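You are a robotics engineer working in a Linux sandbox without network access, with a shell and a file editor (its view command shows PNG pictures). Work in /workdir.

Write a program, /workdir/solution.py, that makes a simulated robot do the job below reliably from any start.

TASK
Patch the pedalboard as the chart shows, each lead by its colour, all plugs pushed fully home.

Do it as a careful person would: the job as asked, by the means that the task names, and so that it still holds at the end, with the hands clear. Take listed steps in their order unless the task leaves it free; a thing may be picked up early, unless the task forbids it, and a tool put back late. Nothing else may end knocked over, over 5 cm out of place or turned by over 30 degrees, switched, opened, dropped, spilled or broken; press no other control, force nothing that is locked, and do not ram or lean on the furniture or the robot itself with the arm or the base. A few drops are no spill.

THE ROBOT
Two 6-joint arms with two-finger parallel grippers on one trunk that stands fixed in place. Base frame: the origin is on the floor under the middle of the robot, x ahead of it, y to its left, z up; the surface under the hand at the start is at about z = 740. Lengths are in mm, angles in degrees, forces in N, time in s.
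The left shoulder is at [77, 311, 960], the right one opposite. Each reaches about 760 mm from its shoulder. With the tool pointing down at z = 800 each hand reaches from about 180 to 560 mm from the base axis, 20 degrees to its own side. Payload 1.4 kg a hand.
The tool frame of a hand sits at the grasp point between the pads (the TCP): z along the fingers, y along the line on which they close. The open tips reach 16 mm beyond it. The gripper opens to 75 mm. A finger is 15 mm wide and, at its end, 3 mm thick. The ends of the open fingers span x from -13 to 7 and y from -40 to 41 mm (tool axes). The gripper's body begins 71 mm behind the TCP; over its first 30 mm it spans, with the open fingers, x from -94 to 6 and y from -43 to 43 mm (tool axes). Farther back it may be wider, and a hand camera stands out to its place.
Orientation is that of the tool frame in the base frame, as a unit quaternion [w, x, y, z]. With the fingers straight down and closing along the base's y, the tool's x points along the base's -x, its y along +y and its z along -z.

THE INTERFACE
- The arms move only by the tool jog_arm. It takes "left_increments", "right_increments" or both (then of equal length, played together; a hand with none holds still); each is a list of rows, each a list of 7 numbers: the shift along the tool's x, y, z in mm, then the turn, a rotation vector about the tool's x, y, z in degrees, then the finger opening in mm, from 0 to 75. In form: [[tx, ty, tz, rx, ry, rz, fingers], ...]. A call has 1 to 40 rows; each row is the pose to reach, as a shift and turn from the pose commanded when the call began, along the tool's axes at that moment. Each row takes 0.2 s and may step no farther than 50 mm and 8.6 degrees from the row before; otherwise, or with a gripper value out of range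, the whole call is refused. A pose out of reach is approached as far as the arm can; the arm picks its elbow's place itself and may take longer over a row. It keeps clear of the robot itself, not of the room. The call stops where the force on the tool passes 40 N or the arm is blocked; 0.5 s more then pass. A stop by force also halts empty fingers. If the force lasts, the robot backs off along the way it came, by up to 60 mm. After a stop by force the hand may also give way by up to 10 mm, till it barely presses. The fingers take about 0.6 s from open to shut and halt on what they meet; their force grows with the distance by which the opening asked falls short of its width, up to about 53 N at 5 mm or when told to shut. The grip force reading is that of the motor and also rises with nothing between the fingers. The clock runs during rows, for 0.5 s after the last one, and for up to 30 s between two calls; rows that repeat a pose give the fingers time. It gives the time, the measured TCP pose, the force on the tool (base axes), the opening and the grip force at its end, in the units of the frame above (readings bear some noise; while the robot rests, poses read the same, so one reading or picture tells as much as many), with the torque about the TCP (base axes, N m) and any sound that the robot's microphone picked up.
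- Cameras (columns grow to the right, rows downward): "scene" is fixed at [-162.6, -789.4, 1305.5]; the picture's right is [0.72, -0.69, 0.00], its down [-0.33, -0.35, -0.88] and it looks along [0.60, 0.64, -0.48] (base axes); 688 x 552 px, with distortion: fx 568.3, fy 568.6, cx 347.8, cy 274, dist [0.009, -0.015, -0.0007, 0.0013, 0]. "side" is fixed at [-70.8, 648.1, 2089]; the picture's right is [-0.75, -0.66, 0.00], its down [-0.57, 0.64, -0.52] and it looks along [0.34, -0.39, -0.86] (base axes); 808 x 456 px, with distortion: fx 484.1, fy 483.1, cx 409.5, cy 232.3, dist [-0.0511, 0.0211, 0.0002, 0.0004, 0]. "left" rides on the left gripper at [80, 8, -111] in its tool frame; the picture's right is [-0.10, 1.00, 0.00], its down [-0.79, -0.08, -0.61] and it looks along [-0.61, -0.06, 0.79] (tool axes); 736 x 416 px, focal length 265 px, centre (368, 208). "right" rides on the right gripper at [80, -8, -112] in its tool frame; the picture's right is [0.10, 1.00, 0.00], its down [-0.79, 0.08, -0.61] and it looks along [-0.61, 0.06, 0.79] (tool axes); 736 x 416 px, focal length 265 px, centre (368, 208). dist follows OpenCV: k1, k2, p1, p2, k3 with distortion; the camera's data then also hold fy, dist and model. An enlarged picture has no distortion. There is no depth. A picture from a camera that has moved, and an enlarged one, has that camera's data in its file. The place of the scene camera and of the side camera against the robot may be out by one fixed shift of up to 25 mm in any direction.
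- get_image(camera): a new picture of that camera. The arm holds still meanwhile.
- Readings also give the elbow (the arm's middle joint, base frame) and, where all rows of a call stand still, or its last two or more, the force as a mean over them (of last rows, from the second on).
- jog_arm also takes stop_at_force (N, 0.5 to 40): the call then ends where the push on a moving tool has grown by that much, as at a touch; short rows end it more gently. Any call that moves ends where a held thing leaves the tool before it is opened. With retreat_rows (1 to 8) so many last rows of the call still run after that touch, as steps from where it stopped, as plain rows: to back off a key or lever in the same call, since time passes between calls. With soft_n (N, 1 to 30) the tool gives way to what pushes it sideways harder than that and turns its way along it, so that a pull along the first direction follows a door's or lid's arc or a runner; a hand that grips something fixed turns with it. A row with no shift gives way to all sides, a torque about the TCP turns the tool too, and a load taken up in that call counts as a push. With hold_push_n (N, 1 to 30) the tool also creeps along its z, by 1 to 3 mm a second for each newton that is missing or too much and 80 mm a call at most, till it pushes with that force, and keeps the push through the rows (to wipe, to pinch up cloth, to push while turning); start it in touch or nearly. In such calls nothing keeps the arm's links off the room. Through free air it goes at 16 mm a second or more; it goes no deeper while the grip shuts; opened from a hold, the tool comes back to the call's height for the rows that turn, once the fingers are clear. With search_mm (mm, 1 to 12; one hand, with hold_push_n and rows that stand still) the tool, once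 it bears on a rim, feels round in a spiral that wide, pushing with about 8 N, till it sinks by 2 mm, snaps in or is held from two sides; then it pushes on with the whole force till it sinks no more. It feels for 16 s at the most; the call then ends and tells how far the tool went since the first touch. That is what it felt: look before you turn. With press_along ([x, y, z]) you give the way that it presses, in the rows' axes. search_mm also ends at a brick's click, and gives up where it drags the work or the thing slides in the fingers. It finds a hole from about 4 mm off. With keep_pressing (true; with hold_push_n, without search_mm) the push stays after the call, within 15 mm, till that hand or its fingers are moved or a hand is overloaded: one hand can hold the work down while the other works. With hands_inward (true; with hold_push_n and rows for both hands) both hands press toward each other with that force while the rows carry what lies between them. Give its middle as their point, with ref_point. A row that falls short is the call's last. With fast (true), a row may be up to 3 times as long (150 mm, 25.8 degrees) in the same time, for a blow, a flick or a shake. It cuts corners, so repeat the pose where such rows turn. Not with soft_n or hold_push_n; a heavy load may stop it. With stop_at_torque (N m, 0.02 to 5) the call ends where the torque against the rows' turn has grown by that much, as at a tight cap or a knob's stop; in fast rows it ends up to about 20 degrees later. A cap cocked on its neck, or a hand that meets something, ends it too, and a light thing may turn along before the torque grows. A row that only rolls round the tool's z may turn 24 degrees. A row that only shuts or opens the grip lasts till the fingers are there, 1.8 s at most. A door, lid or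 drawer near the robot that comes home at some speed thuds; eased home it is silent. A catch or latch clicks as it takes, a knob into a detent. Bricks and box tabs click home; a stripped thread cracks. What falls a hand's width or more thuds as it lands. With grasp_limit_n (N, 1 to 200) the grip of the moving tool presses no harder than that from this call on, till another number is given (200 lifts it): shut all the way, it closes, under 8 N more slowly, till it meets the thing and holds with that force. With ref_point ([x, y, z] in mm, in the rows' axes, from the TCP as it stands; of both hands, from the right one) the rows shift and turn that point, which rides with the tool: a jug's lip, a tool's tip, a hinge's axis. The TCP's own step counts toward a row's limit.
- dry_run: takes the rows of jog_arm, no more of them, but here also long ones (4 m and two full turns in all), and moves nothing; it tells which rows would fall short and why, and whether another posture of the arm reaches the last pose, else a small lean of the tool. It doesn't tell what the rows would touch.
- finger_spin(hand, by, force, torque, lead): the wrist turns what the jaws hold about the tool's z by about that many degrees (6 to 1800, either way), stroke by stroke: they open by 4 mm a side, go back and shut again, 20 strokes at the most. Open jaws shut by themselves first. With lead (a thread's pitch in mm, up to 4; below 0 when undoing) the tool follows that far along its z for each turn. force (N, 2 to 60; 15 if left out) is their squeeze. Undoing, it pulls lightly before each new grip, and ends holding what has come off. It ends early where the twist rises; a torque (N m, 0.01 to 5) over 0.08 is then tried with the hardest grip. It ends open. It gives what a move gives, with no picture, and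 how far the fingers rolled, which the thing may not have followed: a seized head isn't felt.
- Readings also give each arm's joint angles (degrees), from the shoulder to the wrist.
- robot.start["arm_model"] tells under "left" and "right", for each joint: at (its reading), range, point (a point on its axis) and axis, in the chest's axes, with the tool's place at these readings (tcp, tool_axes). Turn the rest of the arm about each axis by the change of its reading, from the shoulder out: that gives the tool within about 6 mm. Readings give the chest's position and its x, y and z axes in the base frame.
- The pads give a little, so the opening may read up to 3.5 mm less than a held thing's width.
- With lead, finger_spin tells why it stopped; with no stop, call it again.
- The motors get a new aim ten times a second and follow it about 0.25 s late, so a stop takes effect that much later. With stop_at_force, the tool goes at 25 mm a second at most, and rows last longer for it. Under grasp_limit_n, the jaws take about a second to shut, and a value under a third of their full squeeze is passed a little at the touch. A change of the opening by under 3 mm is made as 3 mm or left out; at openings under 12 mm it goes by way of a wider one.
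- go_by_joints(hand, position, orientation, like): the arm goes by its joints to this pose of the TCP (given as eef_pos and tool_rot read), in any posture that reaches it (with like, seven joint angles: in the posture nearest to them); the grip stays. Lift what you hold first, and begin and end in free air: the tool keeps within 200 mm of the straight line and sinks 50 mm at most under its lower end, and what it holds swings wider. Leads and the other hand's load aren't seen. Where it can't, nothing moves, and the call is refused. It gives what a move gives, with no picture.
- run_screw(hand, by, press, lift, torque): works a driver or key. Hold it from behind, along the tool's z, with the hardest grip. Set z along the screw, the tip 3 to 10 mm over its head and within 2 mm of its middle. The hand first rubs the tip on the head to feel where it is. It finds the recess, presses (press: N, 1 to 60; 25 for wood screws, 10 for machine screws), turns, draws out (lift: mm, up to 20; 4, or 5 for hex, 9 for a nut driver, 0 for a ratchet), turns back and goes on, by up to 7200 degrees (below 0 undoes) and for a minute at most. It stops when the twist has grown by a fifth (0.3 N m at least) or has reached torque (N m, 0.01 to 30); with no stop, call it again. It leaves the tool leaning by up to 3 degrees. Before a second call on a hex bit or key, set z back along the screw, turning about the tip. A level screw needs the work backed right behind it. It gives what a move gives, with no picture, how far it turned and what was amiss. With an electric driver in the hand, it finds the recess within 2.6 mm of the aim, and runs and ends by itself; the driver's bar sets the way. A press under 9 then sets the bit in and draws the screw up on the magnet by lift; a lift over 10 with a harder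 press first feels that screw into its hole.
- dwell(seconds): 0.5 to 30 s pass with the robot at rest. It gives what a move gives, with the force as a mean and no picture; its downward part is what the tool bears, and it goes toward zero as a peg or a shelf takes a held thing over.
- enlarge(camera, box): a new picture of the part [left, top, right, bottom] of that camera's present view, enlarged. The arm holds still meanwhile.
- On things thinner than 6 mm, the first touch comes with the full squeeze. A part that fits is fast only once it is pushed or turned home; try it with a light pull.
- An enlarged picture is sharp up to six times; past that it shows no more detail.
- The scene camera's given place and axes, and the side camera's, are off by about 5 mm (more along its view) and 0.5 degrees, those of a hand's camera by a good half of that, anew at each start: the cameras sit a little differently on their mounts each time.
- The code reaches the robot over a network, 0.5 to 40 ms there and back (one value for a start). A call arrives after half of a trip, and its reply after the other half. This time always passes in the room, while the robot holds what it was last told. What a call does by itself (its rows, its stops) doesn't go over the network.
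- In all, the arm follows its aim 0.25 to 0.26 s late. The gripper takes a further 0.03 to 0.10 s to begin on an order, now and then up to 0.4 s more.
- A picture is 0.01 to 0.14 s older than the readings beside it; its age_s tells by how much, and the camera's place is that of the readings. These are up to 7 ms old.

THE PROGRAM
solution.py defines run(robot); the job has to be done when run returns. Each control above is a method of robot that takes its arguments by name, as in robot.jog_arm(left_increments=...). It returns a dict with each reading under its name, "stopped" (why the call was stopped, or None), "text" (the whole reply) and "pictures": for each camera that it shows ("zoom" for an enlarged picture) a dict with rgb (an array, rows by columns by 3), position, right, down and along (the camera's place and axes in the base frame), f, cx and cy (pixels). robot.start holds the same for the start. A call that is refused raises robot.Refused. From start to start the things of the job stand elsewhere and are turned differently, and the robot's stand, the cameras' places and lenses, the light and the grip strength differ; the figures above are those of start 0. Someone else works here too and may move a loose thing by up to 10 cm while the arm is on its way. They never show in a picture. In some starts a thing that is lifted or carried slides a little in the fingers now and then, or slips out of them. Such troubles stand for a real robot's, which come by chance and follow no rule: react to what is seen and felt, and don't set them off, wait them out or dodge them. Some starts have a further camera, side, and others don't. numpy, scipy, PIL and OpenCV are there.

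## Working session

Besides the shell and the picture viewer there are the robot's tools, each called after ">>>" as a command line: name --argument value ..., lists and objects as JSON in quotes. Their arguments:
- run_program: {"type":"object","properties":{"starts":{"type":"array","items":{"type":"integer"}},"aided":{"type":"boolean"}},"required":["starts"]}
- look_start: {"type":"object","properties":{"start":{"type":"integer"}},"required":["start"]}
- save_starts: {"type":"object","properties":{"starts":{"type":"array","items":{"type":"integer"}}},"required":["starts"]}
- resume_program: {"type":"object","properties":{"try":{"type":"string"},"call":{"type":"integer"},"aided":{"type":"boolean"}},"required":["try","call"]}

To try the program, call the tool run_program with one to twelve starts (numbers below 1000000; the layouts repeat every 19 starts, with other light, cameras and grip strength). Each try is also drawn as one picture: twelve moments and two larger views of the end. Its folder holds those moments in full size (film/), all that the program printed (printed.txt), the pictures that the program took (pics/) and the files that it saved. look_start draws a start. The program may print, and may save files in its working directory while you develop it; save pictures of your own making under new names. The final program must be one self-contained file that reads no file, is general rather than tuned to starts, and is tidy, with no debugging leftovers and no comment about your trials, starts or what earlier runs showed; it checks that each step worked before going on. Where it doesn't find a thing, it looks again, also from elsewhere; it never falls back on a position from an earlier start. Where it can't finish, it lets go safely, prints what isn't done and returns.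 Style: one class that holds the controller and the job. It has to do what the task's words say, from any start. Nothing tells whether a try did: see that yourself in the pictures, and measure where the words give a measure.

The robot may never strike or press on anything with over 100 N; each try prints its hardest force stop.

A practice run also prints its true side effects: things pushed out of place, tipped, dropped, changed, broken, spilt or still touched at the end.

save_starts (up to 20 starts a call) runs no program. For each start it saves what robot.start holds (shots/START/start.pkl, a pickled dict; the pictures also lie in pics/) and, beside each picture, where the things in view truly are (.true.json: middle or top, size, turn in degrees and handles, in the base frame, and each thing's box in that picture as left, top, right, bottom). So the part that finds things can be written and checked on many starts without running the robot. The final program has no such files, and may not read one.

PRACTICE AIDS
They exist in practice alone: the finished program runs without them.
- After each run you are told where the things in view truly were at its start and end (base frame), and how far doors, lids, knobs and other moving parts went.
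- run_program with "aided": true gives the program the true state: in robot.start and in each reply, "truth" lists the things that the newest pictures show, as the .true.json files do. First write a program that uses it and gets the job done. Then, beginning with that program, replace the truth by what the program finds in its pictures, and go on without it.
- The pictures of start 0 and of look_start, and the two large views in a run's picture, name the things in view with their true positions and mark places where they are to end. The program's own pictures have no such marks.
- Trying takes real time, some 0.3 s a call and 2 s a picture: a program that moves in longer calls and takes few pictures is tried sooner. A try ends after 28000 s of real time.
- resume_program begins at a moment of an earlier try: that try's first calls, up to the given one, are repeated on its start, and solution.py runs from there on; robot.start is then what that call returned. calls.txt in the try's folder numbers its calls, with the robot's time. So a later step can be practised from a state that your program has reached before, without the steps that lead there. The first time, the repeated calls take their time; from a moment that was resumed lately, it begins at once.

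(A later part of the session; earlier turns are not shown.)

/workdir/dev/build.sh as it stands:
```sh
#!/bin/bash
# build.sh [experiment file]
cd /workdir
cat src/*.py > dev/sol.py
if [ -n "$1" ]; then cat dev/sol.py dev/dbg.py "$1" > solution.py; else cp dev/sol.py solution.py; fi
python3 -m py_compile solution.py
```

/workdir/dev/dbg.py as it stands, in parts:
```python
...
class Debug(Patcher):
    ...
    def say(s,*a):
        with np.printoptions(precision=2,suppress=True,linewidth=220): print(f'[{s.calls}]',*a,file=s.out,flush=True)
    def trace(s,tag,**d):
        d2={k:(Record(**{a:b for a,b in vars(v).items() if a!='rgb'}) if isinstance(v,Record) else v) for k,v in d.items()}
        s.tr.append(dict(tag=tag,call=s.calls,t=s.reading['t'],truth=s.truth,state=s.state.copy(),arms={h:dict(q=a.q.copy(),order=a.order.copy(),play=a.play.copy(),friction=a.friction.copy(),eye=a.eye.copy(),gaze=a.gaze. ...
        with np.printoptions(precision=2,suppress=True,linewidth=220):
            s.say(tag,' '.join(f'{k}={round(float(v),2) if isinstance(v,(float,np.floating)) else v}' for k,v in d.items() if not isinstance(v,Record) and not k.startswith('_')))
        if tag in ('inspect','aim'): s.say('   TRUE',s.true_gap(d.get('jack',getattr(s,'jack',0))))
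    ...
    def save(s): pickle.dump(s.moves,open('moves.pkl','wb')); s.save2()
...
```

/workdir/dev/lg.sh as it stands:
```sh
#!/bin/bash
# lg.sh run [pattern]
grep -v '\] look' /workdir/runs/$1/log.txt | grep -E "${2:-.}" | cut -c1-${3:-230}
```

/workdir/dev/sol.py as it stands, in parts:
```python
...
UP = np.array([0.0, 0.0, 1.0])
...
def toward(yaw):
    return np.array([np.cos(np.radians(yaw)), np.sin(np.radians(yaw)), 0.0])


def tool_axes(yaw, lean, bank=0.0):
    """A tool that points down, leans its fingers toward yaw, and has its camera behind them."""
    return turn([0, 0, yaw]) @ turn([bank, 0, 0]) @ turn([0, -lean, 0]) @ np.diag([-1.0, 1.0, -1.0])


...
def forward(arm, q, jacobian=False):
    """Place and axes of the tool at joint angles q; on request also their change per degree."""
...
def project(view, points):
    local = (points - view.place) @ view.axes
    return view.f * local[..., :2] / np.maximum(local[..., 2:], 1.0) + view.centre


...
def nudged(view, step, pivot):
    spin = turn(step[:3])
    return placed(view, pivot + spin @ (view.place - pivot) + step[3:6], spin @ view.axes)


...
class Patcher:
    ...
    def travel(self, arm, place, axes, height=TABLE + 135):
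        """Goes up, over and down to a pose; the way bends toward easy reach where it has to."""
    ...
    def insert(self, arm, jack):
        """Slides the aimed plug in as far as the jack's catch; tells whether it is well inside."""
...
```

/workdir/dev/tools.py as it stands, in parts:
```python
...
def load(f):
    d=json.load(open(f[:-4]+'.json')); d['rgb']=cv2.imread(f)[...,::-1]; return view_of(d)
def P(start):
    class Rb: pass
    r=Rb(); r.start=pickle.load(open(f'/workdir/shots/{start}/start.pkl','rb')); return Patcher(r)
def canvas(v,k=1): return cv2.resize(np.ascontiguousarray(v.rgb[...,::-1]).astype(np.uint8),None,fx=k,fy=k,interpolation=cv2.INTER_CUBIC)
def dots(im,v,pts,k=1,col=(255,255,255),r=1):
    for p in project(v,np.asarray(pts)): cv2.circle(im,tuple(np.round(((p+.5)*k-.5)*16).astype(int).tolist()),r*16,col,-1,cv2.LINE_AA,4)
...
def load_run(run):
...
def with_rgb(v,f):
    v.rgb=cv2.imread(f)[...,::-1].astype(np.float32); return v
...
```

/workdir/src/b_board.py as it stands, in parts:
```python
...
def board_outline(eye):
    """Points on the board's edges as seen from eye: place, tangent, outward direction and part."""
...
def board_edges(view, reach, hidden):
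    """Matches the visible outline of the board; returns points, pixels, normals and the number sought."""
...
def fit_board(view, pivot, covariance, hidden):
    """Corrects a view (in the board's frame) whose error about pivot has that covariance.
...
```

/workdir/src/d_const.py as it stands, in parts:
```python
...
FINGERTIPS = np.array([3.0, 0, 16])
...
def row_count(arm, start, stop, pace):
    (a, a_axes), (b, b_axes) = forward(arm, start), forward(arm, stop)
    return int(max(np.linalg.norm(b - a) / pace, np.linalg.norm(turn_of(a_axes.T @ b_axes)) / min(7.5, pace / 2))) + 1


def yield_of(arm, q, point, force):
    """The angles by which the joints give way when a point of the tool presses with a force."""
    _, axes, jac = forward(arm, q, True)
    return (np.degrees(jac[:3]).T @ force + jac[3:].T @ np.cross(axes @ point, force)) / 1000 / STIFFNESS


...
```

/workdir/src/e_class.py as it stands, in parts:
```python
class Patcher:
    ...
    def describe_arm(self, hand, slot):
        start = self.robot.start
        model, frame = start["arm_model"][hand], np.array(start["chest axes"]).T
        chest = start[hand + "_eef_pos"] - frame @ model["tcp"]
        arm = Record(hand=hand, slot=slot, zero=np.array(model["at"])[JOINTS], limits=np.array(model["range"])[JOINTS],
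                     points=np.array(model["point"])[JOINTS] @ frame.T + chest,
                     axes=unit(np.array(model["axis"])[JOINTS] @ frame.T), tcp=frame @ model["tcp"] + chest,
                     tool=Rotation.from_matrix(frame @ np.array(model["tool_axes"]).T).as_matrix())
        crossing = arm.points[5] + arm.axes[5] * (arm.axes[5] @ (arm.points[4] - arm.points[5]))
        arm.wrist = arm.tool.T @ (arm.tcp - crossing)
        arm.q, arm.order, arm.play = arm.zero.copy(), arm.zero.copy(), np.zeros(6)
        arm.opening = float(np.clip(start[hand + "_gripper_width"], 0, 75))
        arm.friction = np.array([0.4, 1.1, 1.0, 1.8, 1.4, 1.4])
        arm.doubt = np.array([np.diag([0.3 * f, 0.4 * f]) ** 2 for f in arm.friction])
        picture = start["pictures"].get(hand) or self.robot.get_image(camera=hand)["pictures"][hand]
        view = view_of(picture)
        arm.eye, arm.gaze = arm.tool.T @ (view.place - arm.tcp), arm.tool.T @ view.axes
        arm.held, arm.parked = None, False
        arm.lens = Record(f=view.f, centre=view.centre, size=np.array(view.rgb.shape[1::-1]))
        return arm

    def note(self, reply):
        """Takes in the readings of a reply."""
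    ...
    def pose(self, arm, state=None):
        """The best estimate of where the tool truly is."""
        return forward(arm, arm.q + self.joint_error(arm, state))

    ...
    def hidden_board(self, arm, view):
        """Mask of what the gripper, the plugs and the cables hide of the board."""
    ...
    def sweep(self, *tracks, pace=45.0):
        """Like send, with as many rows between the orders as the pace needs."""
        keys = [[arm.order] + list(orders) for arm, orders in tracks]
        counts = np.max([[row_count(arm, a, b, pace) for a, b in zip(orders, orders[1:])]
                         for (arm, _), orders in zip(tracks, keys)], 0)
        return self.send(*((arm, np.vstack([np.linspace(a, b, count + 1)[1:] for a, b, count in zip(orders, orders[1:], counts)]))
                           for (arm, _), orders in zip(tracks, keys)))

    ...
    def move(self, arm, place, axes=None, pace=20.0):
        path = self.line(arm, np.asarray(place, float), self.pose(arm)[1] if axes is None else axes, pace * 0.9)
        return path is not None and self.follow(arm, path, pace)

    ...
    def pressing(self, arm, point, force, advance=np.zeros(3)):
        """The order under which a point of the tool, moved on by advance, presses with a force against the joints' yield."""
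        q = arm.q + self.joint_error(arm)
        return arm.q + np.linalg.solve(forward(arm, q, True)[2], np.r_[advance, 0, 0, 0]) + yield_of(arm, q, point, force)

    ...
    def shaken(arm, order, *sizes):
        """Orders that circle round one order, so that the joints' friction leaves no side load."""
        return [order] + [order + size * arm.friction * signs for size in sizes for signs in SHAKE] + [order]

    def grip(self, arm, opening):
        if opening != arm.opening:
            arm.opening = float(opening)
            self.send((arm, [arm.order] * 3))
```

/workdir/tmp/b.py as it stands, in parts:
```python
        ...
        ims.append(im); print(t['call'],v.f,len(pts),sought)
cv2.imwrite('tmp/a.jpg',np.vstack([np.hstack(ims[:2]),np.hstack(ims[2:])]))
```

```bash
cd /workdir && for r in 018 019 020 021 022 023; do echo == $r; grep -v '\] look' runs/${r}_*/log.txt | grep -v '\] board' | cut -c1-260 | tail -14; done
```

```text
== 018
[88] hold place=[-3.9  -0.08 14.27] pitch=23.12 share=0.88
[88] n=6 off [13.09  2.18  0.88] rot [ 0.23 -1.32  0.01] pitch 23.1 F [-6.8  1.5 -1. ] M [-0.04  0.1   0.01] T [517.0, 47.0] [(array([-22.2,   0.6,   0. ]), 90, 92.0)] []
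[90] hold place=[-3.63 -0.05 14.08] pitch=24.42 share=0.83
[90] n=7 off [18.69  1.96  1.26] rot [-0.42 -2.17  0.47] pitch 24.4 F [-6.2  0.5 -3.2] M [ 0.03  0.23 -0.08] T [518.0, 47.0] [(array([-17.2,   0.5,   0. ]), 90, 92.0)] []
[92] hold place=[-3.6  -0.04 14.  ] pitch=24.63 share=0.83
[92] n=8 off [20.32  2.5   1.2 ] rot [-0.4  -2.38  0.45] pitch 24.6 F [-5.9 -1.  -1.9] M [ 0.06  0.23 -0.07] T [518.0, 47.0] [(array([-16.2,   0.4,   0. ]), 90, 92.0)] []
[94] hold place=[-3.37 -0.04 13.67] pitch=24.7 share=0.9
[94] n=10 off [20.73  3.18  1.92] rot [-0.34 -2.56  0.55] pitch 24.7 F [-6.2 -2.1 -0.5] M [ 0.05  0.28 -0.04] T [518.0, 47.0] [(array([-16.2,   0.4,   0. ]), 90, 92.0)] []
[96] hold place=[-3.37 -0.01 13.68] pitch=24.74 share=0.74
[96] n=12 off [22.02  3.94  2.11] rot [-0.35 -2.71  0.7 ] pitch 24.7 F [-9.3 -2.3 -1.3] M [ 0.01  0.39 -0.12] T [518.0, 47.0] [(array([-16.2,   0.4,   0. ]), 90, 92.0)] []
[98] hold place=[-3.33 -0.01 13.68] pitch=24.95 share=0.79
[98] n=14 off [22.85  4.2   2.23] rot [-0.38 -2.85  0.79] pitch 25.0 F [-14.    1.1  -1.4] M [ 0.05  0.38 -0.04] T [518.0, 47.0] [(array([-16.2,   0.4,   0. ]), 90, 92.0)] []
[99] stop text=stopped in row 2 (left hand): the arm was blocked; the commanded pose is now the measured one
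[99] stopped
== 019
[112] hold place=[-3.9   0.26 13.46] pitch=53.96 share=0.36
[112] n=14 off [22.88  5.98  2.02] rot [-0.19 -0.33  0.81] pitch 57.1 F [-12.3  -0.5  -1.5] M [0.11 0.19 0.01] T [518.0, 47.0] [(array([-16.2,   0.4,   0. ]), 90, 92.0)] []
[114] hold place=[-3.88  0.3  13.46] pitch=54.07 share=0.4
[114] n=16 off [24.09  6.61  2.47] rot [-0.32 -0.4   0.96] pitch 57.1 F [-13.7  -1.   -0.9] M [ 0.14  0.2  -0.05] T [518.0, 47.0] [(array([-15.2,   0.4,   0. ]), 90, 92.0)] []
[116] hold place=[0.99 0.32 7.38] pitch=57.02 share=0.38
[116] n=18 off [25.07  7.64  2.28] rot [-0.34 -0.45  1.12] pitch 57.1 F [-15.3  -0.2  -1.7] M [0.14 0.22 0.01] T [518.0, 47.0] [(array([-14.2,   0.3,   0. ]), 90, 92.0)] []
[118] hold place=[1.   0.31 7.35] pitch=57.06 share=0.36
[118] n=20 off [26.07  8.24  2.54] rot [-0.46 -0.51  1.25] pitch 57.1 F [-16.6  -1.4  -0.7] M [0.14 0.27 0.02] T [519.0, 47.0] [(array([-15.2,   0.4,   0. ]), 90, 92.0)] []
[120] hold place=[-3.56  0.3  13.76] pitch=56.53 share=0.4
[120] n=22 off [35.46  9.11  5.36] rot [-2.55 -1.2   2.02] pitch 57.1 F [-13.3   0.5  -4. ] M [ 0.16  0.37 -0.1 ] T [519.0, 48.0] [(array([-5.2, -1. ,  0. ]), 90, 92.0)] []
[122] hold place=[-3.39  0.33 13.81] pitch=57.36 share=0.4
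[122] n=24 off [48.74 11.23  8.39] rot [-5.61 -1.87  2.98] pitch 57.1 F [-14.2   0.2  -5.8] M [-0.04  0.35 -0.13] T [529.0, 51.0] [(array([-4.7, -0.1,  2. ]), 89, 93.0)] []
[123] stop text=stopped in row 6 (left hand): the arm was blocked; the commanded pose is now the measured one
[123] stopped
== 020
[116] hold place=[-3.42 -0.05 13.78] pitch=24.52 share=0.74
[116] relax off [21.24  2.39  0.58] rot [-0.56 -2.46  0.63] pitch 24.5 F [-0.2 -0.7 -0.6] M [-0.03 -0.03 -0.06] T [519.0, 47.0] [(array([-15.2,   0.4,   0. ]), 91, 93.0)] []
[117] {} 12 True lead [ -2.6   -0.88  -2.25 -10.38   7.98  -0.01] 80.0 ['stops so far: 3']
[118] hold place=[-3.21 -0.08 13.5 ] pitch=24.69 share=0.81
[118] n=12 off [23.92  3.94  1.97] rot [-0.54 -2.97  0.97] pitch 24.7 F [-9.1 -4.5 -0.7] M [0.1  0.25 0.06] T [519.0, 47.0] [(array([-15.2,   0.4,   0. ]), 90, 93.0)] []
[119] {} 14 True lead [ -3.31  -1.13  -2.57 -12.46   9.8    0.02] 97.0 ['stops so far: 3']
[120] hold place=[-3.23 -0.02 13.6 ] pitch=24.79 share=0.83
[120] n=14 off [24.9   5.18  1.88] rot [-0.47 -3.04  1.12] pitch 24.8 F [-13.8  -2.6  -1. ] M [ 0.14  0.23 -0.04] T [519.0, 48.0] [(array([-15.2,  -0.6,   0. ]), 90, 93.0)] []
[121] stop text=stopped in row 2 (left hand): the arm was blocked; the commanded pose is now the measured one
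[121] {} 16 False lead [ -4.29  -1.37  -2.88 -14.45  11.89   0.03] 116.0 ['stops so far: 4', 'stopped in row 2 (left hand): the arm was blocked; the commanded pose is now the measured one']
[122] hold place=[-3.18 -0.08 13.47] pitch=24.73 share=0.79
[122] n=16 off [22.28  2.52  1.05] rot [-0.65 -2.67  0.76] pitch 24.7 F [-0.8 -0.7  0.7] M [-0.03  0.03 -0.07] T [519.0, 48.0] [(array([-15.2,  -0.6,   0. ]), 90, 93.0)] []
[124] hold place=[-3.15  0.01 13.38] pitch=24.63 share=0.86
[124] relax off [21.27  2.15  0.88] rot [-0.78 -2.55  0.65] pitch 24.6 F [-0.5 -1.6  0.2] M [ 0.04 -0.02 -0.04] T [519.0, 48.0] [(array([-15.2,  -0.6,   0. ]), 91, 93.0)] []
== 021
[128] [ 0.  4. -8.] True lead [ 0.76  1.45  0.78 -1.42 -4.23  1.12] 20.0 4.3 [-4.  -3.5  9.1] [ 334.31 -329.07  753.46] []
[129] [  0.   6. -12.] True lead [ 1.18  2.18  1.2  -2.18 -6.3   1.58] 29.0 6.4 [-0.4 -4.9 11. ] [ 334.28 -328.71  753.2 ] []
[130] [  0.    7.5 -15. ] True lead [ 1.36  2.79  1.42 -2.69 -8.07  2.09] 37.0 8.3 [ 0.1 -7.2 14.7] [ 334.09 -328.29  753.  ] []
[131] [  0.   9. -18.] True lead [ 1.72  3.31  1.74 -3.24 -9.58  2.5 ] 44.0 9.8 [-3.7 -8.5 18.5] [ 334.13 -327.92  752.68] []
[132] [  0.  10. -20.] True lead [  1.93   3.71   1.93  -3.68 -10.62   2.77] 48.0 10.9 [-0.6 -8.9 20.8] [ 333.94 -327.62  752.52] []
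[133] [  0.  11. -22.] True lead [  2.09   4.11   2.13  -4.07 -11.73   3.03] 53.0 12.0 [  1.1 -10.1  21.9] [ 333.93 -327.38  752.52] []
[134] [  0.  12. -24.] True lead [  2.28   4.45   2.32  -4.44 -12.75   3.32] 58.0 13.0 [ -0.5 -12.   23.9] [ 333.92 -327.06  752.39] []
[135] [  0.  13. -26.] True lead [  2.51   4.84   2.5   -4.84 -13.75   3.57] 62.0 14.1 [ -0.9 -12.5  24.5] [ 333.83 -326.76  752.31] []
[136] [  0.  14. -28.] True lead [  2.67   5.17   2.73  -5.23 -14.85   3.83] 66.0 15.2 [ -1.3 -12.8  27.1] [ 333.82 -326.6   752.12] []
[137] [  0.  15. -30.] True lead [  2.9    5.45   3.03  -5.76 -15.83   4.11] 71.0 16.2 [ -2.7 -14.2  27.9] [ 333.62 -326.36  751.65] []
[138] [  0.  16. -32.] True lead [  2.97   5.7    2.99  -6.1  -16.92   4.36] 74.0 17.2 [ -1.5 -15.6  30.7] [ 332.18 -325.69  750.32] []
[139] [  0.  17. -34.] True lead [  3.29   6.01   2.98  -6.7  -17.91   4.54] 78.0 18.1 [ -1.5 -16.4  31.6] [ 330.55 -325.4   748.74] []
[140] [  0.  18. -36.] True lead [  3.41   6.36   3.57  -7.9  -18.97   4.88] 82.0 19.1 [ -2.8 -16.3  34.7] [ 329.66 -325.22  748.03] []
[141] [0. 0. 0.] True lead [ 0.29  0.86  0.49 -0.41 -0.89  0.3 ] 8.0 1.3 [-1.5 -0.2  5. ] [ 333.07 -328.41  752.26] []
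== 022
[90] n=7 off [14.01  2.39  0.67] rot [ 0.22 -1.28  0.19] pitch 23.2 F [-8.3  0.  -0.7] M [-0.06  0.11  0.02] T [518.0, 47.0] [(array([-23.2,  -0.3,   0. ]), 90, 92.0)] []
[92] hold place=[-3.59 -0.07 13.88] pitch=23.48 share=0.83
[92] n=8 off [19.13  2.66  1.39] rot [-0.06 -2.31  0.63] pitch 23.5 F [-5.8 -1.3 -2.1] M [ 0.02  0.18 -0.01] T [518.0, 47.0] [(array([-17.2,  -0.5,  -1. ]), 91, 92.0)] []
[93] shove 16 True 9 []
[94] hold place=[-3.42 -0.04 13.72] pitch=24.33 share=0.88
[94] n=16 off [20.68  2.64  0.95] rot [-0.24 -2.5   0.76] pitch 24.3 F [-10.9   5.3  -0.4] M [-0.04 -0.01 -0.02] T [518.0, 47.0] [(array([-15.2,  -0.6,   0. ]), 91, 92.0)] []
[95] shove 18 True 11 []
[96] hold place=[-3.21 -0.06 13.58] pitch=24.9 share=0.76
[96] n=18 off [21.43  1.95  1.03] rot [-0.32 -2.73  0.71] pitch 24.9 F [-7.3  1.8  0.6] M [-0.01  0.01  0.02] T [518.0, 47.0] [(array([-14.2,  -0.7,   0. ]), 90, 93.0)] []
[97] shove 20 True 11 ['heard: snap']
[98] hold place=[-2.89 -0.   13.67] pitch=28.64 share=0.71
[98] n=20 off [35.29  1.12  1.2 ] rot [-1.72 -4.83  1.5 ] pitch 28.6 F [-4.7  1.4 -4.1] M [-0.04 -0.13 -0.07] T [522.0, 47.0] [(array([-4.4, -0. ,  1. ]), 88, 94.0)] []
[100] hold place=[-2.8   0.01 13.49] pitch=28.53 share=0.74
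[100] relax off [33.83 -0.06  0.7 ] rot [-1.76 -4.71  1.31] pitch 28.5 F [-0.2 -0.6 -1.1] M [ 0.04 -0.1  -0.07] T [522.0, 47.0] [(array([-4.4, -0. ,  1. ]), 89, 94.0)] []
== 023
[92] follow [-0.09  0.58 -1.05] [0.96 0.99 1.22] [0.27 1.65 1.04 0.79 0.65 0.66]
[104] A [-1.19 -0.27 -0.5 ] [0.62 0.43 0.89] [ 0.12 -0.02  0.12  0.   -0.01  0.01] [0.07 0.13 0.14 0.17 0.05 0.08]
[116] B [-0.79 -0.93  0.99] [0.77 0.75 0.64] [ 0.12 -0.16  0.05  0.02 -0.04 -0.03] [0.06 0.15 0.25 0.16 0.05 0.13]
[128] C [-1.29 -0.33 -1.02] [0.4  0.73 0.76] [ 0.13 -0.01  0.25 -0.19 -0.   -0.  ] [0.08 0.1  0.19 0.19 0.03 0.1 ]
[140] D [-1.5  -0.47 -0.52] [0.54 0.49 1.11] [ 0.16 -0.07  0.24 -0.11 -0.01 -0.02] [0.06 0.16 0.13 0.07 0.03 0.09]
```

```bash
cd /workdir && grep -h 'T \[' runs/016*/log.txt runs/017*/log.txt runs/015*/log.txt runs/014*/log.txt | cut -c1-230 | tail -24; python3 - <<'E'
import sys; sys.path.insert(0,'/workdir/dev')
from tools import *
for r in ('019','022','024'):
    tr=pickle.load(open(f'runs/{r}_start14/trace.pkl','rb')); last=None
    for t in tr:
        s=[(b['name'][:8],b['centre'],b['yaw']) for b in t['truth'] or [] if 'board' in b['name']]
        if s!=last and len(s)==2: print(r,t['call'],s); last=s
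E
```

```text
[81] depth=0 off [-2.63  1.32 -1.63] rot [ 0.15  0.39 -0.08] pitch 23.1 F [-5.6  6.2  0.1] M [-0.01 -0.09  0.08] T [517.0, 47.0] [(array([-36.2,   1.1,  -1. ]), 89, 92.0)] []
[83] depth=3 off [ 2.33  0.07 -0.49] rot [-0.12  0.27 -0.12] pitch 23.1 F [-7.7  6.6  1. ] M [-0.07 -0.09  0.06] T [517.0, 47.0] [(array([-31.2,  -0.1,   0. ]), 89, 92.0)] []
[85] depth=6 off [ 6.19  0.69 -0.44] rot [-0.14  0.32 -0.2 ] pitch 23.1 F [-7.6  6.1  0.2] M [ 0.   -0.05  0.07] T [517.0, 47.0] [(array([-28.2,  -0.2,   1. ]), 89, 92.0)] []
[87] n=0 off [ 6.58 -0.01  0.47] rot [-0.09  0.23 -0.32] pitch 23.1 F [ 0.2 -0.9 -0.7] M [0.04 0.02 0.03] T [517.0, 47.0] [(array([-27.2,  -0.2,   1. ]), 89, 92.0)] []
[89] n=0 off [ 6.45 -0.56  0.36] rot [-0.11  0.2  -0.46] pitch 23.2 F [ 0.4 -0.9 -1. ] M [-0.01 -0.02 -0.02] T [517.0, 47.0] [(array([-27.2,  -0.2,   0. ]), 89, 92.0)] []
[91] n=2 off [7.8  0.77 0.85] rot [ 0.06 -0.27 -0.24] pitch 23.8 F [-0.2 -2.6  0.3] M [0.   0.05 0.  ] T [517.0, 47.0] [(array([-24.2,  -0.3,   0. ]), 90, 92.0)] []
[93] n=2 off [9.2  0.94 0.59] rot [ 0.1  -0.37 -0.28] pitch 23.5 F [-0.9 -1.4 -1.1] M [ 0.01  0.13 -0.04] T [517.0, 47.0] [(array([-24.2,  -0.3,   0. ]), 90, 92.0)] []
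[95] n=4 off [11.19  1.57  0.84] rot [ 0.2  -0.61 -0.29] pitch 23.4 F [-2.5 -1.1 -1.3] M [0.03 0.11 0.01] T [517.0, 47.0] [(array([-23.2,   0.7,   0. ]), 90, 92.0)] []
[97] n=4 off [11.85  1.59  0.6 ] rot [ 0.25 -0.62 -0.36] pitch 23.2 F [-5.5  3.2 -0.9] M [-0.06  0.07 -0.02] T [518.0, 47.0] [(array([-24.2,   0.7,   0. ]), 90, 92.0)] []
[99] n=4 off [12.09  1.57  0.6 ] rot [ 0.29 -0.63 -0.44] pitch 23.2 F [-4.8  0.9 -1.7] M [-0.11  0.06  0.01] T [518.0, 47.0] [(array([-23.2,   0.7,   0. ]), 90, 92.0)] []
[101] n=6 off [13.75  1.99  0.93] rot [ 0.39 -0.83 -0.38] pitch 23.2 F [-5.8  2.4 -1.3] M [ 0.09  0.14 -0.02] T [518.0, 47.0] [(array([-23.2,   0.7,   0. ]), 90, 92.0)] []
[103] n=6 off [18.67  1.87  0.99] rot [ 0.06 -1.41  0.01] pitch 23.9 F [-3.6 -0.7 -2.3] M [-0.04  0.23 -0.08] T [518.0, 47.0] [(array([-17.2,   0.5,   0. ]), 90, 92.0)] []
[105] n=6 off [19.31  2.26  0.81] rot [ 0.08 -1.55  0.01] pitch 24.1 F [-9.7  3.3 -2.2] M [-0.09  0.09  0.02] T [518.0, 47.0] [(array([-17.2,   0.5,   0. ]), 90, 92.0)] []
[107] n=8 off [20.38  2.64  1.07] rot [ 0.1  -1.69  0.03] pitch 24.2 F [-10.3   3.1  -1.7] M [-0.02  0.16 -0.07] T [518.0, 47.0] [(array([-16.2,   0.4,   0. ]), 90, 92.0)] []
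[109] n=8 off [20.8   2.68  1.12] rot [ 0.18 -1.79 -0.03] pitch 24.2 F [-7.8  0.4 -1.5] M [ 0.    0.2  -0.07] T [518.0, 47.0] [(array([-16.2,   0.4,   0. ]), 90, 92.0)] []
[111] n=8 off [20.93  2.73  1.03] rot [ 0.2  -1.72 -0.21] pitch 24.2 F [-6.1 -1.5 -1.5] M [-0.01  0.17 -0.06] T [518.0, 47.0] [(array([-16.2,   0.4,   0. ]), 90, 92.0)] []
[113] n=10 off [21.95  3.17  1.52] rot [ 0.32 -1.93 -0.28] pitch 24.3 F [-10.6   0.7  -2.7] M [-0.03  0.23 -0.07] T [519.0, 47.0] [(array([-16.2,   0.4,   0. ]), 90, 92.0)] []
[115] n=10 off [22.17  3.25  1.41] rot [ 0.35 -1.95 -0.34] pitch 24.4 F [-9.1 -0.5 -2. ] M [-0.02  0.27 -0.02] T [519.0, 47.0] [(array([-16.2,   0.4,   0. ]), 90, 92.0)] []
[117] n=10 off [22.75  3.25  1.47] rot [ 0.3  -2.01 -0.32] pitch 24.3 F [-9.9 -0.2 -1.4] M [ 0.01  0.24 -0.03] T [519.0, 47.0] [(array([-16.2,   0.4,   0. ]), 90, 92.0)] []
[119] n=12 off [23.73  3.84  1.9 ] rot [ 0.26 -2.18 -0.18] pitch 24.6 F [-11.9   0.8  -1.8] M [-0.01  0.19  0.03] T [519.0, 47.0] [(array([-15.2,   0.4,   0. ]), 90, 92.0)] []
[121] n=12 off [23.9   3.86  1.76] rot [ 0.26 -2.19 -0.16] pitch 24.7 F [-15.4   3.5  -2.2] M [-0.08  0.18 -0.02] T [519.0, 48.0] [(array([-15.2,  -0.6,   0. ]), 90, 92.0)] []
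[123] n=12 off [24.07  3.93  1.71] rot [ 0.22 -2.2  -0.11] pitch 24.9 F [-13.    2.5  -1.7] M [-0.04  0.21 -0.07] T [520.0, 48.0] [(array([-16.2,  -0.6,   0. ]), 90, 92.0)] []
019 84 [('pedalboa', [517.0, 47.0, 789.0], -88.0), ('patching', [502.0, 47.0, 751.0], -88.0)]
019 90 [('pedalboa', [518.0, 47.0, 789.0], -88.0), ('patching', [502.0, 47.0, 751.0], -88.0)]
019 92 [('pedalboa', [518.0, 47.0, 789.0], -88.0), ('patching', [503.0, 47.0, 751.0], -88.0)]
019 102 [('patching', [503.0, 47.0, 751.0], -88.0), ('pedalboa', [518.0, 47.0, 789.0], -88.0)]
019 118 [('patching', [503.0, 47.0, 751.0], -88.0), ('pedalboa', [519.0, 47.0, 789.0], -88.0)]
019 120 [('pedalboa', [519.0, 48.0, 789.0], -88.0), ('patching', [504.0, 47.0, 751.0], -88.0)]
019 122 [('pedalboa', [529.0, 51.0, 790.0], -86.0), ('patching', [513.0, 49.0, 751.0], -86.0)]
019 123 [('pedalboa', [545.0, 62.0, 789.0], -84.0), ('patching', [530.0, 60.0, 751.0], -84.0)]
022 84 [('pedalboa', [517.0, 47.0, 789.0], -88.0), ('patching', [502.0, 47.0, 751.0], -88.0)]
022 90 [('pedalboa', [518.0, 47.0, 789.0], -88.0), ('patching', [503.0, 47.0, 751.0], -88.0)]
022 98 [('pedalboa', [522.0, 47.0, 790.0], -87.0), ('patching', [507.0, 46.0, 751.0], -87.0)]
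022 100 [('pedalboa', [522.0, 47.0, 789.0], -87.0), ('patching', [507.0, 46.0, 751.0], -87.0)]
024 3 [('pedalboa', [517.0, 47.0, 789.0], -88.0), ('patching', [502.0, 47.0, 751.0], -88.0)]
024 55 [('patching', [502.0, 47.0, 751.0], -88.0), ('pedalboa', [517.0, 47.0, 789.0], -88.0)]
024 68 [('pedalboa', [517.0, 47.0, 789.0], -88.0), ('patching', [502.0, 47.0, 751.0], -88.0)]
024 70 [('patching', [502.0, 47.0, 751.0], -88.0), ('pedalboa', [517.0, 47.0, 789.0], -88.0)]
024 79 [('pedalboa', [517.0, 47.0, 789.0], -88.0), ('patching', [502.0, 47.0, 751.0], -88.0)]
024 84 [('patching', [502.0, 47.0, 751.0], -88.0), ('pedalboa', [517.0, 47.0, 789.0], -88.0)]
024 100 [('pedalboa', [517.0, 47.0, 789.0], -88.0), ('patching', [502.0, 47.0, 751.0], -88.0)]
024 102 [('patching', [502.0, 47.0, 751.0], -88.0), ('pedalboa', [517.0, 47.0, 789.0], -88.0)]
024 123 [('pedalboa', [517.0, 47.0, 789.0], -88.0), ('patching', [502.0, 47.0, 751.0], -88.0)]
024 125 [('pedalboa', [518.0, 47.0, 789.0], -88.0), ('patching', [502.0, 47.0, 751.0], -88.0)]
024 126 [('pedalboa', [518.0, 47.0, 789.0], -88.0), ('patching', [503.0, 47.0, 751.0], -88.0)]
024 140 [('patching', [503.0, 47.0, 751.0], -88.0), ('pedalboa', [518.0, 47.0, 789.0], -88.0)]
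024 153 [('pedalboa', [518.0, 47.0, 789.0], -88.0), ('patching', [503.0, 47.0, 751.0], -88.0)]
024 155 [('patching', [503.0, 47.0, 751.0], -88.0), ('pedalboa', [518.0, 47.0, 789.0], -88.0)]
024 161 [('pedalboa', [518.0, 47.0, 789.0], -88.0), ('patching', [503.0, 47.0, 751.0], -88.0)]
024 245 [('patching', [503.0, 47.0, 751.0], -88.0), ('pedalboa', [518.0, 47.0, 789.0], -88.0)]
024 261 [('pedalboa', [518.0, 47.0, 789.0], -88.0), ('patching', [503.0, 47.0, 751.0], -88.0)]
024 266 [('patching', [503.0, 47.0, 751.0], -88.0), ('pedalboa', [518.0, 47.0, 789.0], -88.0)]
024 284 [('pedalboa', [518.0, 47.0, 789.0], -88.0), ('patching', [503.0, 47.0, 751.0], -88.0)]
024 285 [('patching', [503.0, 47.0, 751.0], -88.0), ('pedalboa', [518.0, 47.0, 789.0], -88.0)]
024 293 [('pedalboa', [518.0, 47.0, 789.0], -88.0), ('patching', [503.0, 47.0, 751.0], -88.0)]
024 310 [('patching', [503.0, 47.0, 751.0], -88.0), ('pedalboa', [518.0, 47.0, 789.0], -88.0)]
024 323 [('pedalboa', [518.0, 47.0, 789.0], -88.0), ('patching', [503.0, 47.0, 751.0], -88.0)]
024 327 [('patching', [503.0, 47.0, 751.0], -88.0), ('pedalboa', [518.0, 47.0, 789.0], -88.0)]
024 334 [('pedalboa', [518.0, 47.0, 789.0], -88.0), ('patching', [503.0, 47.0, 751.0], -88.0)]
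024 339 [('patching', [503.0, 47.0, 751.0], -88.0), ('pedalboa', [518.0, 47.0, 789.0], -88.0)]
024 351 [('pedalboa', [518.0, 47.0, 789.0], -88.0), ('patching', [503.0, 47.0, 751.0], -88.0)]
024 354 [('patching', [503.0, 47.0, 751.0], -88.0), ('pedalboa', [518.0, 47.0, 789.0], -88.0)]
024 361 [('pedalboa', [518.0, 47.0, 789.0], -88.0), ('patching', [503.0, 47.0, 751.0], -88.0)]
024 366 [('patching', [503.0, 47.0, 751.0], -88.0), ('pedalboa', [518.0, 47.0, 789.0], -88.0)]
024 377 [('pedalboa', [518.0, 47.0, 789.0], -88.0), ('patching', [503.0, 47.0, 751.0], -88.0)]
024 378 [('patching', [503.0, 47.0, 751.0], -88.0), ('pedalboa', [518.0, 47.0, 789.0], -88.0)]
024 385 [('pedalboa', [518.0, 47.0, 789.0], -88.0), ('patching', [503.0, 47.0, 751.0], -88.0)]
024 392 [('patching', [503.0, 47.0, 751.0], -88.0), ('pedalboa', [518.0, 47.0, 789.0], -88.0)]
024 401 [('pedalboa', [518.0, 47.0, 789.0], -88.0), ('patching', [503.0, 47.0, 751.0], -88.0)]
024 403 [('patching', [503.0, 47.0, 751.0], -88.0), ('pedalboa', [518.0, 47.0, 789.0], -88.0)]
024 410 [('pedalboa', [518.0, 47.0, 789.0], -88.0), ('patching', [503.0, 47.0, 751.0], -88.0)]
024 415 [('patching', [503.0, 47.0, 751.0], -88.0), ('pedalboa', [518.0, 47.0, 789.0], -88.0)]
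024 433 [('pedalboa', [518.0, 47.0, 789.0], -88.0), ('patching', [503.0, 47.0, 751.0], -88.0)]
024 437 [('patching', [503.0, 47.0, 751.0], -88.0), ('pedalboa', [518.0, 47.0, 789.0], -88.0)]
024 444 [('pedalboa', [518.0, 47.0, 789.0], -88.0), ('patching', [503.0, 47.0, 751.0], -88.0)]
024 449 [('patching', [503.0, 47.0, 751.0], -88.0), ('pedalboa', [518.0, 47.0, 789.0], -88.0)]
024 464 [('pedalboa', [518.0, 47.0, 789.0], -88.0), ('patching', [503.0, 47.0, 751.0], -88.0)]
024 467 [('patching', [503.0, 47.0, 751.0], -88.0), ('pedalboa', [518.0, 47.0, 789.0], -88.0)]
024 474 [('pedalboa', [518.0, 47.0, 789.0], -88.0), ('patching', [503.0, 47.0, 751.0], -88.0)]
024 482 [('patching', [503.0, 47.0, 751.0], -88.0), ('pedalboa', [518.0, 47.0, 789.0], -88.0)]
024 493 [('pedalboa', [518.0, 47.0, 789.0], -88.0), ('patching', [503.0, 47.0, 751.0], -88.0)]
024 494 [('patching', [503.0, 47.0, 751.0], -88.0), ('pedalboa', [518.0, 47.0, 789.0], -88.0)]
024 499 [('pedalboa', [518.0, 47.0, 789.0], -88.0), ('patching', [503.0, 47.0, 751.0], -88.0)]
024 503 [('patching', [503.0, 47.0, 751.0], -88.0), ('pedalboa', [518.0, 47.0, 789.0], -88.0)]
024 505 [('pedalboa', [518.0, 47.0, 789.0], -88.0), ('patching', [503.0, 47.0, 751.0], -88.0)]
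024 556 [('patching', [503.0, 47.0, 751.0], -88.0), ('pedalboa', [518.0, 47.0, 789.0], -88.0)]
024 568 [('pedalboa', [518.0, 47.0, 789.0], -88.0), ('patching', [503.0, 47.0, 751.0], -88.0)]
024 570 [('patching', [503.0, 47.0, 751.0], -88.0), ('pedalboa', [518.0, 47.0, 789.0], -88.0)]
024 580 [('patching', [503.0, 47.0, 751.0], -88.0), ('pedalboa', [519.0, 47.0, 789.0], -88.0)]
024 582 [('pedalboa', [519.0, 47.0, 789.0], -88.0), ('patching', [503.0, 47.0, 751.0], -88.0)]
024 597 [('patching', [503.0, 47.0, 751.0], -88.0), ('pedalboa', [519.0, 47.0, 789.0], -88.0)]
024 606 [('pedalboa', [519.0, 47.0, 789.0], -88.0), ('patching', [503.0, 47.0, 751.0], -88.0)]
024 608 [('patching', [503.0, 47.0, 751.0], -88.0), ('pedalboa', [519.0, 47.0, 789.0], -88.0)]
024 622 [('patching', [504.0, 47.0, 751.0], -88.0), ('pedalboa', [519.0, 47.0, 789.0], -88.0)]
024 623 [('pedalboa', [519.0, 47.0, 789.0], -88.0), ('patching', [504.0, 47.0, 751.0], -88.0)]
024 750 [('pedalboa', [520.0, 47.0, 789.0], -88.0), ('patching', [504.0, 47.0, 751.0], -88.0)]
024 773 [('patching', [504.0, 47.0, 751.0], -88.0), ('pedalboa', [520.0, 47.0, 789.0], -88.0)]
024 777 [('pedalboa', [520.0, 47.0, 789.0], -88.0), ('patching', [504.0, 47.0, 751.0], -88.0)]
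```

```bash
cd /workdir && cat > tmp/fb.py <<'E'
import sys; sys.path.insert(0,'/workdir/dev')
from tools import *
tr,pic=load_run('024_start14'); p=P(14)
def setup(t,hand):
    p.state=t['state'].copy()
    for h,a in p.arms.items():
        for k in ('q','play','eye','gaze'): setattr(a,k,t['arms'][h][k])
        p.reading[h+'_gripper_width']=t['arms'][h]['w']
    return p.arms[hand]
ims=[]
for c in (71,103,328,355,379,404,639,662,684,765,769):
    hand=[t for t in tr if t['call']==c and t['tag']=='look'][0]['hand']
    t=[t for t in tr if t['call']==c and t['tag']=='board'][0]; arm=setup(t,hand)
    v=with_rgb(t['view'],pic[c]); hid=p.hidden_board(arm,v)
    pivot=np.array([-40,np.clip(v.place[1],-150,150),45])
    out=[]
    for sd in ((.1,.3),(.3,.7),(.6,1.5),(1,3)):
        step,after,agree,sought=fit_board(v,pivot,np.diag(np.repeat(sd,3)**2),hid); out.append((agree,sought))
    print(c,t['agree'],t['sought'],out,step)
    v2=nudged(v,step,pivot); im=canvas(v); im[hid>0]//=2
    pts,pix,nor,_=board_edges(v2,2.5,hid); miss=((project(v2,pts)-pix)*nor).sum(1)
    allp=board_outline(v2.place)[0]; dots(im,v2,allp[(allp-v2.place)@v2.axes[:,2]>30],1,(255,0,255)); dots(im,v2,pts[abs(miss)<1],1,(0,255,0),2); ims.append(im)
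ims=[ims[i] for i in (0,2,6,10)]
cv2.imwrite('tmp/a.jpg',np.vstack([np.hstack(ims[:2]),np.hstack(ims[2:])]))
E
python3 tmp/fb.py
```

```text
71 27 99 [(21, 100), (27, 100), (52, 100), (67, 98)] [ 0.36  0.21  0.98  0.02  2.52 -0.61]
103 44 117 [(44, 118), (64, 119), (68, 118), (72, 118)] [ 0.01  0.18  0.86 -0.1   0.63 -0.5 ]
328 11 55 [(11, 78), (12, 78), (23, 78), (38, 74)] [-0.48  0.39  0.48 -3.61 -1.01 -3.6 ]
355 22 80 [(28, 103), (39, 104), (39, 103), (41, 101)] [-0.35  0.36  0.32  0.61 -0.54 -1.46]
379 16 44 [(25, 66), (28, 66), (39, 67), (39, 66)] [-0.14  0.24  0.54 -0.42  0.22 -0.37]
404 29 89 [(31, 111), (49, 113), (55, 114), (50, 115)] [-0.36  0.36  0.27  0.11  0.7   0.03]
639 25 86 [(38, 121), (37, 122), (62, 117), (29, 110)] [0.44 0.14 0.33 2.39 2.37 2.78]
662 31 116 [(62, 140), (65, 140), (68, 139), (69, 138)] [ 0.21  0.13  0.17  0.37 -0.02 -0.8 ]
684 28 98 [(37, 130), (37, 130), (56, 126), (71, 140)] [ 0.12  0.1   0.61 -0.33 -0.05 -2.02]
765 17 158 [(19, 173), (28, 171), (88, 180), (93, 180)] [-0.12  0.    0.1  -0.61 -0.31 -3.73]
769 58 219 [(70, 261), (75, 263), (170, 264), (176, 264)] [-0.16  0.28 -0.15  2.06 -2.26 -2.04]
```

View /workdir/tmp/a.jpg

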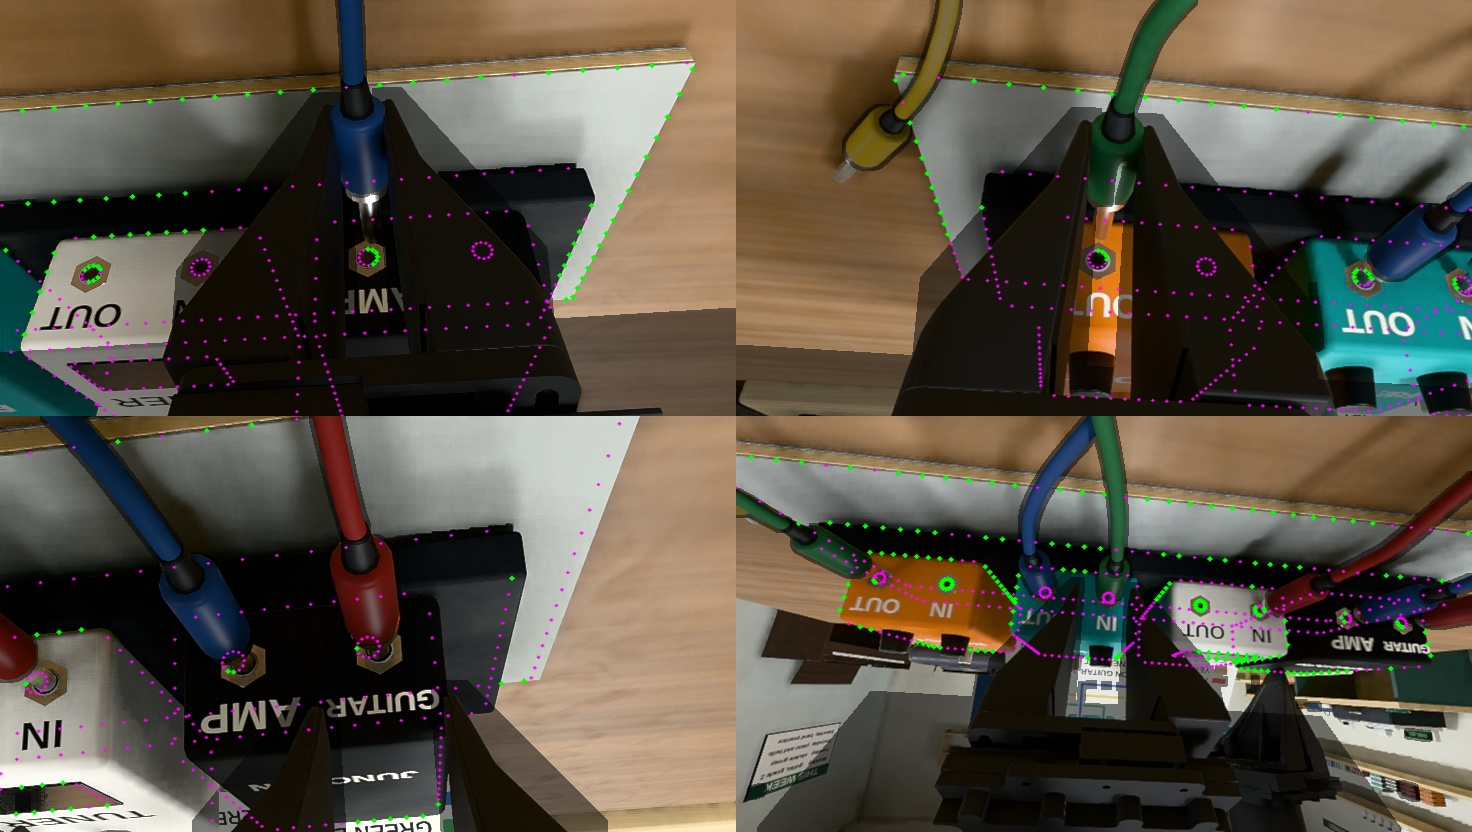

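```bash
cd /workdir && dev/lg.sh 024_start14 '^\[(68|71|100|103|323|328|351|355|377|379|638|639|642|661|662|683|684|764|765|769)\] board' 200
```

```text
[68] board step=[ 0.03  0.05 -0.95 -0.32 -1.    0.01] agree=231 sought=254 sd=[0.07 0.19 0.08 0.31 0.24 0.26]
[71] board step=[-0.06 -0.05  0.11  0.38  0.19  0.07] agree=27 sought=99 sd=[0.14 0.23 0.14 0.44 0.32 0.4 ]
[100] board step=[ 0.06  0.08 -0.71 -0.66 -0.97 -0.23] agree=251 sought=313 sd=[0.06 0.17 0.09 0.35 0.21 0.24]
[103] board step=[-0.   -0.09  0.34  0.54  1.67  0.16] agree=44 sought=117 sd=[0.09 0.2  0.14 0.31 0.24 0.19]
[323] board step=[ 0.38 -0.71 -0.49  4.7  -0.91  5.13] agree=174 sought=214 sd=[0.1  0.18 0.13 0.43 0.3  0.34]
[328] board step=[ 0.15 -0.12  0.14  0.59  1.39  0.73] agree=11 sought=55 sd=[0.16 0.22 0.23 0.68 0.35 0.58]
[351] board step=[ 0.2  -0.18  0.06  0.8   1.63  2.03] agree=174 sought=237 sd=[0.09 0.17 0.13 0.42 0.25 0.29]
[355] board step=[ 0.09  0.03  0.06 -0.31  0.51 -0.25] agree=22 sought=80 sd=[0.12 0.19 0.16 0.58 0.37 0.37]
[377] board step=[ 0.12 -0.28 -0.63  2.37 -1.44  1.6 ] agree=176 sought=211 sd=[0.11 0.18 0.13 0.45 0.32 0.39]
[379] board step=[-0.01  0.13  0.18 -0.84  1.14 -1.12] agree=16 sought=44 sd=[0.14 0.22 0.17 0.43 0.25 0.39]
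[638] board step=[-0.1  -0.05  0.37 -0.23  1.1   0.99] agree=154 sought=213 sd=[0.09 0.16 0.13 0.32 0.24 0.22]
[639] board step=[-0.04 -0.01  0.01  0.12 -0.27 -0.18] agree=25 sought=86 sd=[0.11 0.16 0.14 0.39 0.23 0.21]
[642] board step=[ 0.05  0.06  0.13  0.71  0.55 -0.13] agree=142 sought=209 sd=[0.07 0.14 0.11 0.3  0.23 0.17]
[661] board step=[ 0.05 -0.13 -0.03  0.82  0.8   1.56] agree=173 sought=227 sd=[0.07 0.13 0.09 0.28 0.23 0.18]
[662] board step=[-0.02  0.07 -0.06 -0.04 -0.1  -0.69] agree=31 sought=116 sd=[0.09 0.13 0.12 0.28 0.2  0.18]
[683] board step=[ 0.17 -0.08  0.05  0.59  1.97  1.35] agree=164 sought=222 sd=[0.06 0.13 0.08 0.24 0.22 0.16]
[684] board step=[ 0.01 -0.01 -0.02 -0.17  0.13 -0.14] agree=28 sought=98 sd=[0.1  0.14 0.11 0.27 0.17 0.24]
[764] board step=[ 0.2  -0.22 -0.06  0.17  0.87  2.96] agree=187 sought=247 sd=[0.06 0.13 0.09 0.25 0.18 0.18]
[765] board step=[ 0.   -0.01 -0.01 -0.02  0.01  0.03] agree=17 sought=158 sd=[0.11 0.15 0.11 0.3  0.18 0.25]
[769] board step=[-0.16  0.22 -0.05 -1.29 -1.13 -1.57] agree=58 sought=219 sd=[0.09 0.17 0.11 0.38 0.41 0.26]
```

```bash
cd /workdir && python3 - <<'E'
import sys; sys.path.insert(0,'/workdir/dev')
from tools import *
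tr,pic=load_run('024_start14'); p=P(14)
for c in (68,71,100,323,328,351,377,638,639,642,661,662,683,684,764,765,769):
    t=[t for t in tr if t['call']==c and t['tag']=='look'][0]; arm=p.arms[t['hand']]
    d=json.load(open(pic[c][:-4]+'.json'))
    pl,ax=forward(arm,t['arms'][t['hand']]['q'])
    print(c,t['t'],(np.array(d['position'])-(pl+ax@arm.eye)).round(1),d.get('age_s'),[k for k in d if k not in('position','right','down','along','f','cx','cy','age_s')] if c==68 else '')
E
sed -n '763,769p' runs/024_start14/calls.txt
```

```text
68 107.0 [-0.2 -0.4 -0.1] 0.099 []
71 109.5 [-0.1 -0.1 -0.1] 0.097 
100 155.1 [-0.1 -0.3 -0.4] 0.104 
323 472.2 [-0.  -0.1 -0.2] 0.093 
328 475.7 [ 0.4  0.  -0.2] 0.102 
351 510.2 [ 0.  -0.2 -0.3] 0.096 
377 546.8 [ 0.2 -0.5 -0.4] 0.093 
638 921.5 [ 0.3  0.  -0.8] 0.087 
639 921.5 [ 3.3 -1.3 -0.9] 0.094 
642 924.0 [-0.1 -0.3 -0.5] 0.101 
661 950.7 [ 0.2 -0.1 -0.9] 0.09 
662 950.7 [ 1.4 -0.6 -0.9] 0.094 
683 979.5 [ 0.1 -0.2 -1. ] 0.096 
684 979.5 [ 0.9 -0.9 -1.1] 0.089 
764 1093.1 [ 0.3  0.3 -0.3] 0.096 
765 1093.1 [ 1.1  1.  -0.9] 0.086 
769 1096.4 [ 0.1  0.  -0.2] 0.104 
763 1093.1 s jog_arm
764 1093.1 s get_image
765 1093.2 s enlarge
766 1094.8 s jog_arm
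767 1095.7 s jog_arm
768 1096.4 s jog_arm
769 1096.5 s get_image
```

```bash
cd /workdir && cat > tmp/e2.py <<'E'
def run(robot):
    d=Debug(robot)
    try:
        arm=d.arms['right']; d.state[-4:]=[517,47,740,2]
        r=d.robot.get_image(camera='right'); d.say(sorted(r.keys()))
        def creep(tag):
            out=[]; last=np.array(d.reading['right_eef_pos'])
            for i in range(4):
                d.note(d.robot.dwell(seconds=0.5)); now=np.array(d.reading['right_eef_pos']); out.append(round(float(np.linalg.norm(now-last)),1)); last=now
            d.say(tag,out)
        d.grip(arm,0)
        for pace in (35,20,10):
            d.move(arm,[330,-250,900],tool_axes(0,20),pace); creep(f'a{pace}')
            d.move(arm,[330,-250,820],tool_axes(0,20),pace); creep(f'b{pace}')
            d.move(arm,[400,-350,850],tool_axes(-30,10),pace); creep(f'c{pace}')
        def test(tag,force,point,rows,leads):
            for L in leads:
                q=arm.q.copy(); lo,hi=0,60
                for i in range(20):
                    n=(lo+hi)/2; dq=yield_of(arm,q,point,n*force)
                    if np.linalg.norm(forward(arm,q+dq)[0]-forward(arm,q)[0])<L: lo=n
                    else: hi=n
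                if n*np.linalg.norm(force)>38: d.say(tag,L,'force',n); continue
                rest=q+yield_of(arm,q,point,-4*UP)
                ok=d.sweep((arm,[q+dq]*rows+[rest,rest]))
                d.say(tag,L,'n',round(n,1),dq,'up',row_count(arm,rest,q+dq,45),ok,d.reading['stopped'])
                if not ok: d.sweep((arm,[arm.q+yield_of(arm,arm.q,point,-4*UP)]*2))
        for tag,spot,yaw,lean,force in (('far',[330,130,740],60,40,-UP),('upright',[340,20,740],50,0,-UP),('wrist',[400,-330,740],0,40,-UP-0.5*toward(0))):
            axes=tool_axes(yaw,lean); pose=np.array(spot)-axes@FINGERTIPS
            d.say('travel',d.travel(arm,pose+45*UP,axes)); d.move(arm,pose-8*UP,axes,6)
            d.sweep((arm,d.shaken(arm,d.pressing(arm,FINGERTIPS,-5*UP,-8*UP),1.0)),pace=15); d.say(d.pose(arm)[0],d.force(arm))
            test(tag,force,FINGERTIPS,12,(110,125,140,155,170))
            test(tag+' short',force,FINGERTIPS,3,(170,200))
            d.sweep((arm,d.shaken(arm,arm.q,1.0))); d.move(arm,pose+60*UP,axes,12)
    finally: d.save()
E
dev/build.sh tmp/e2.py
```

```text
(no output)
```

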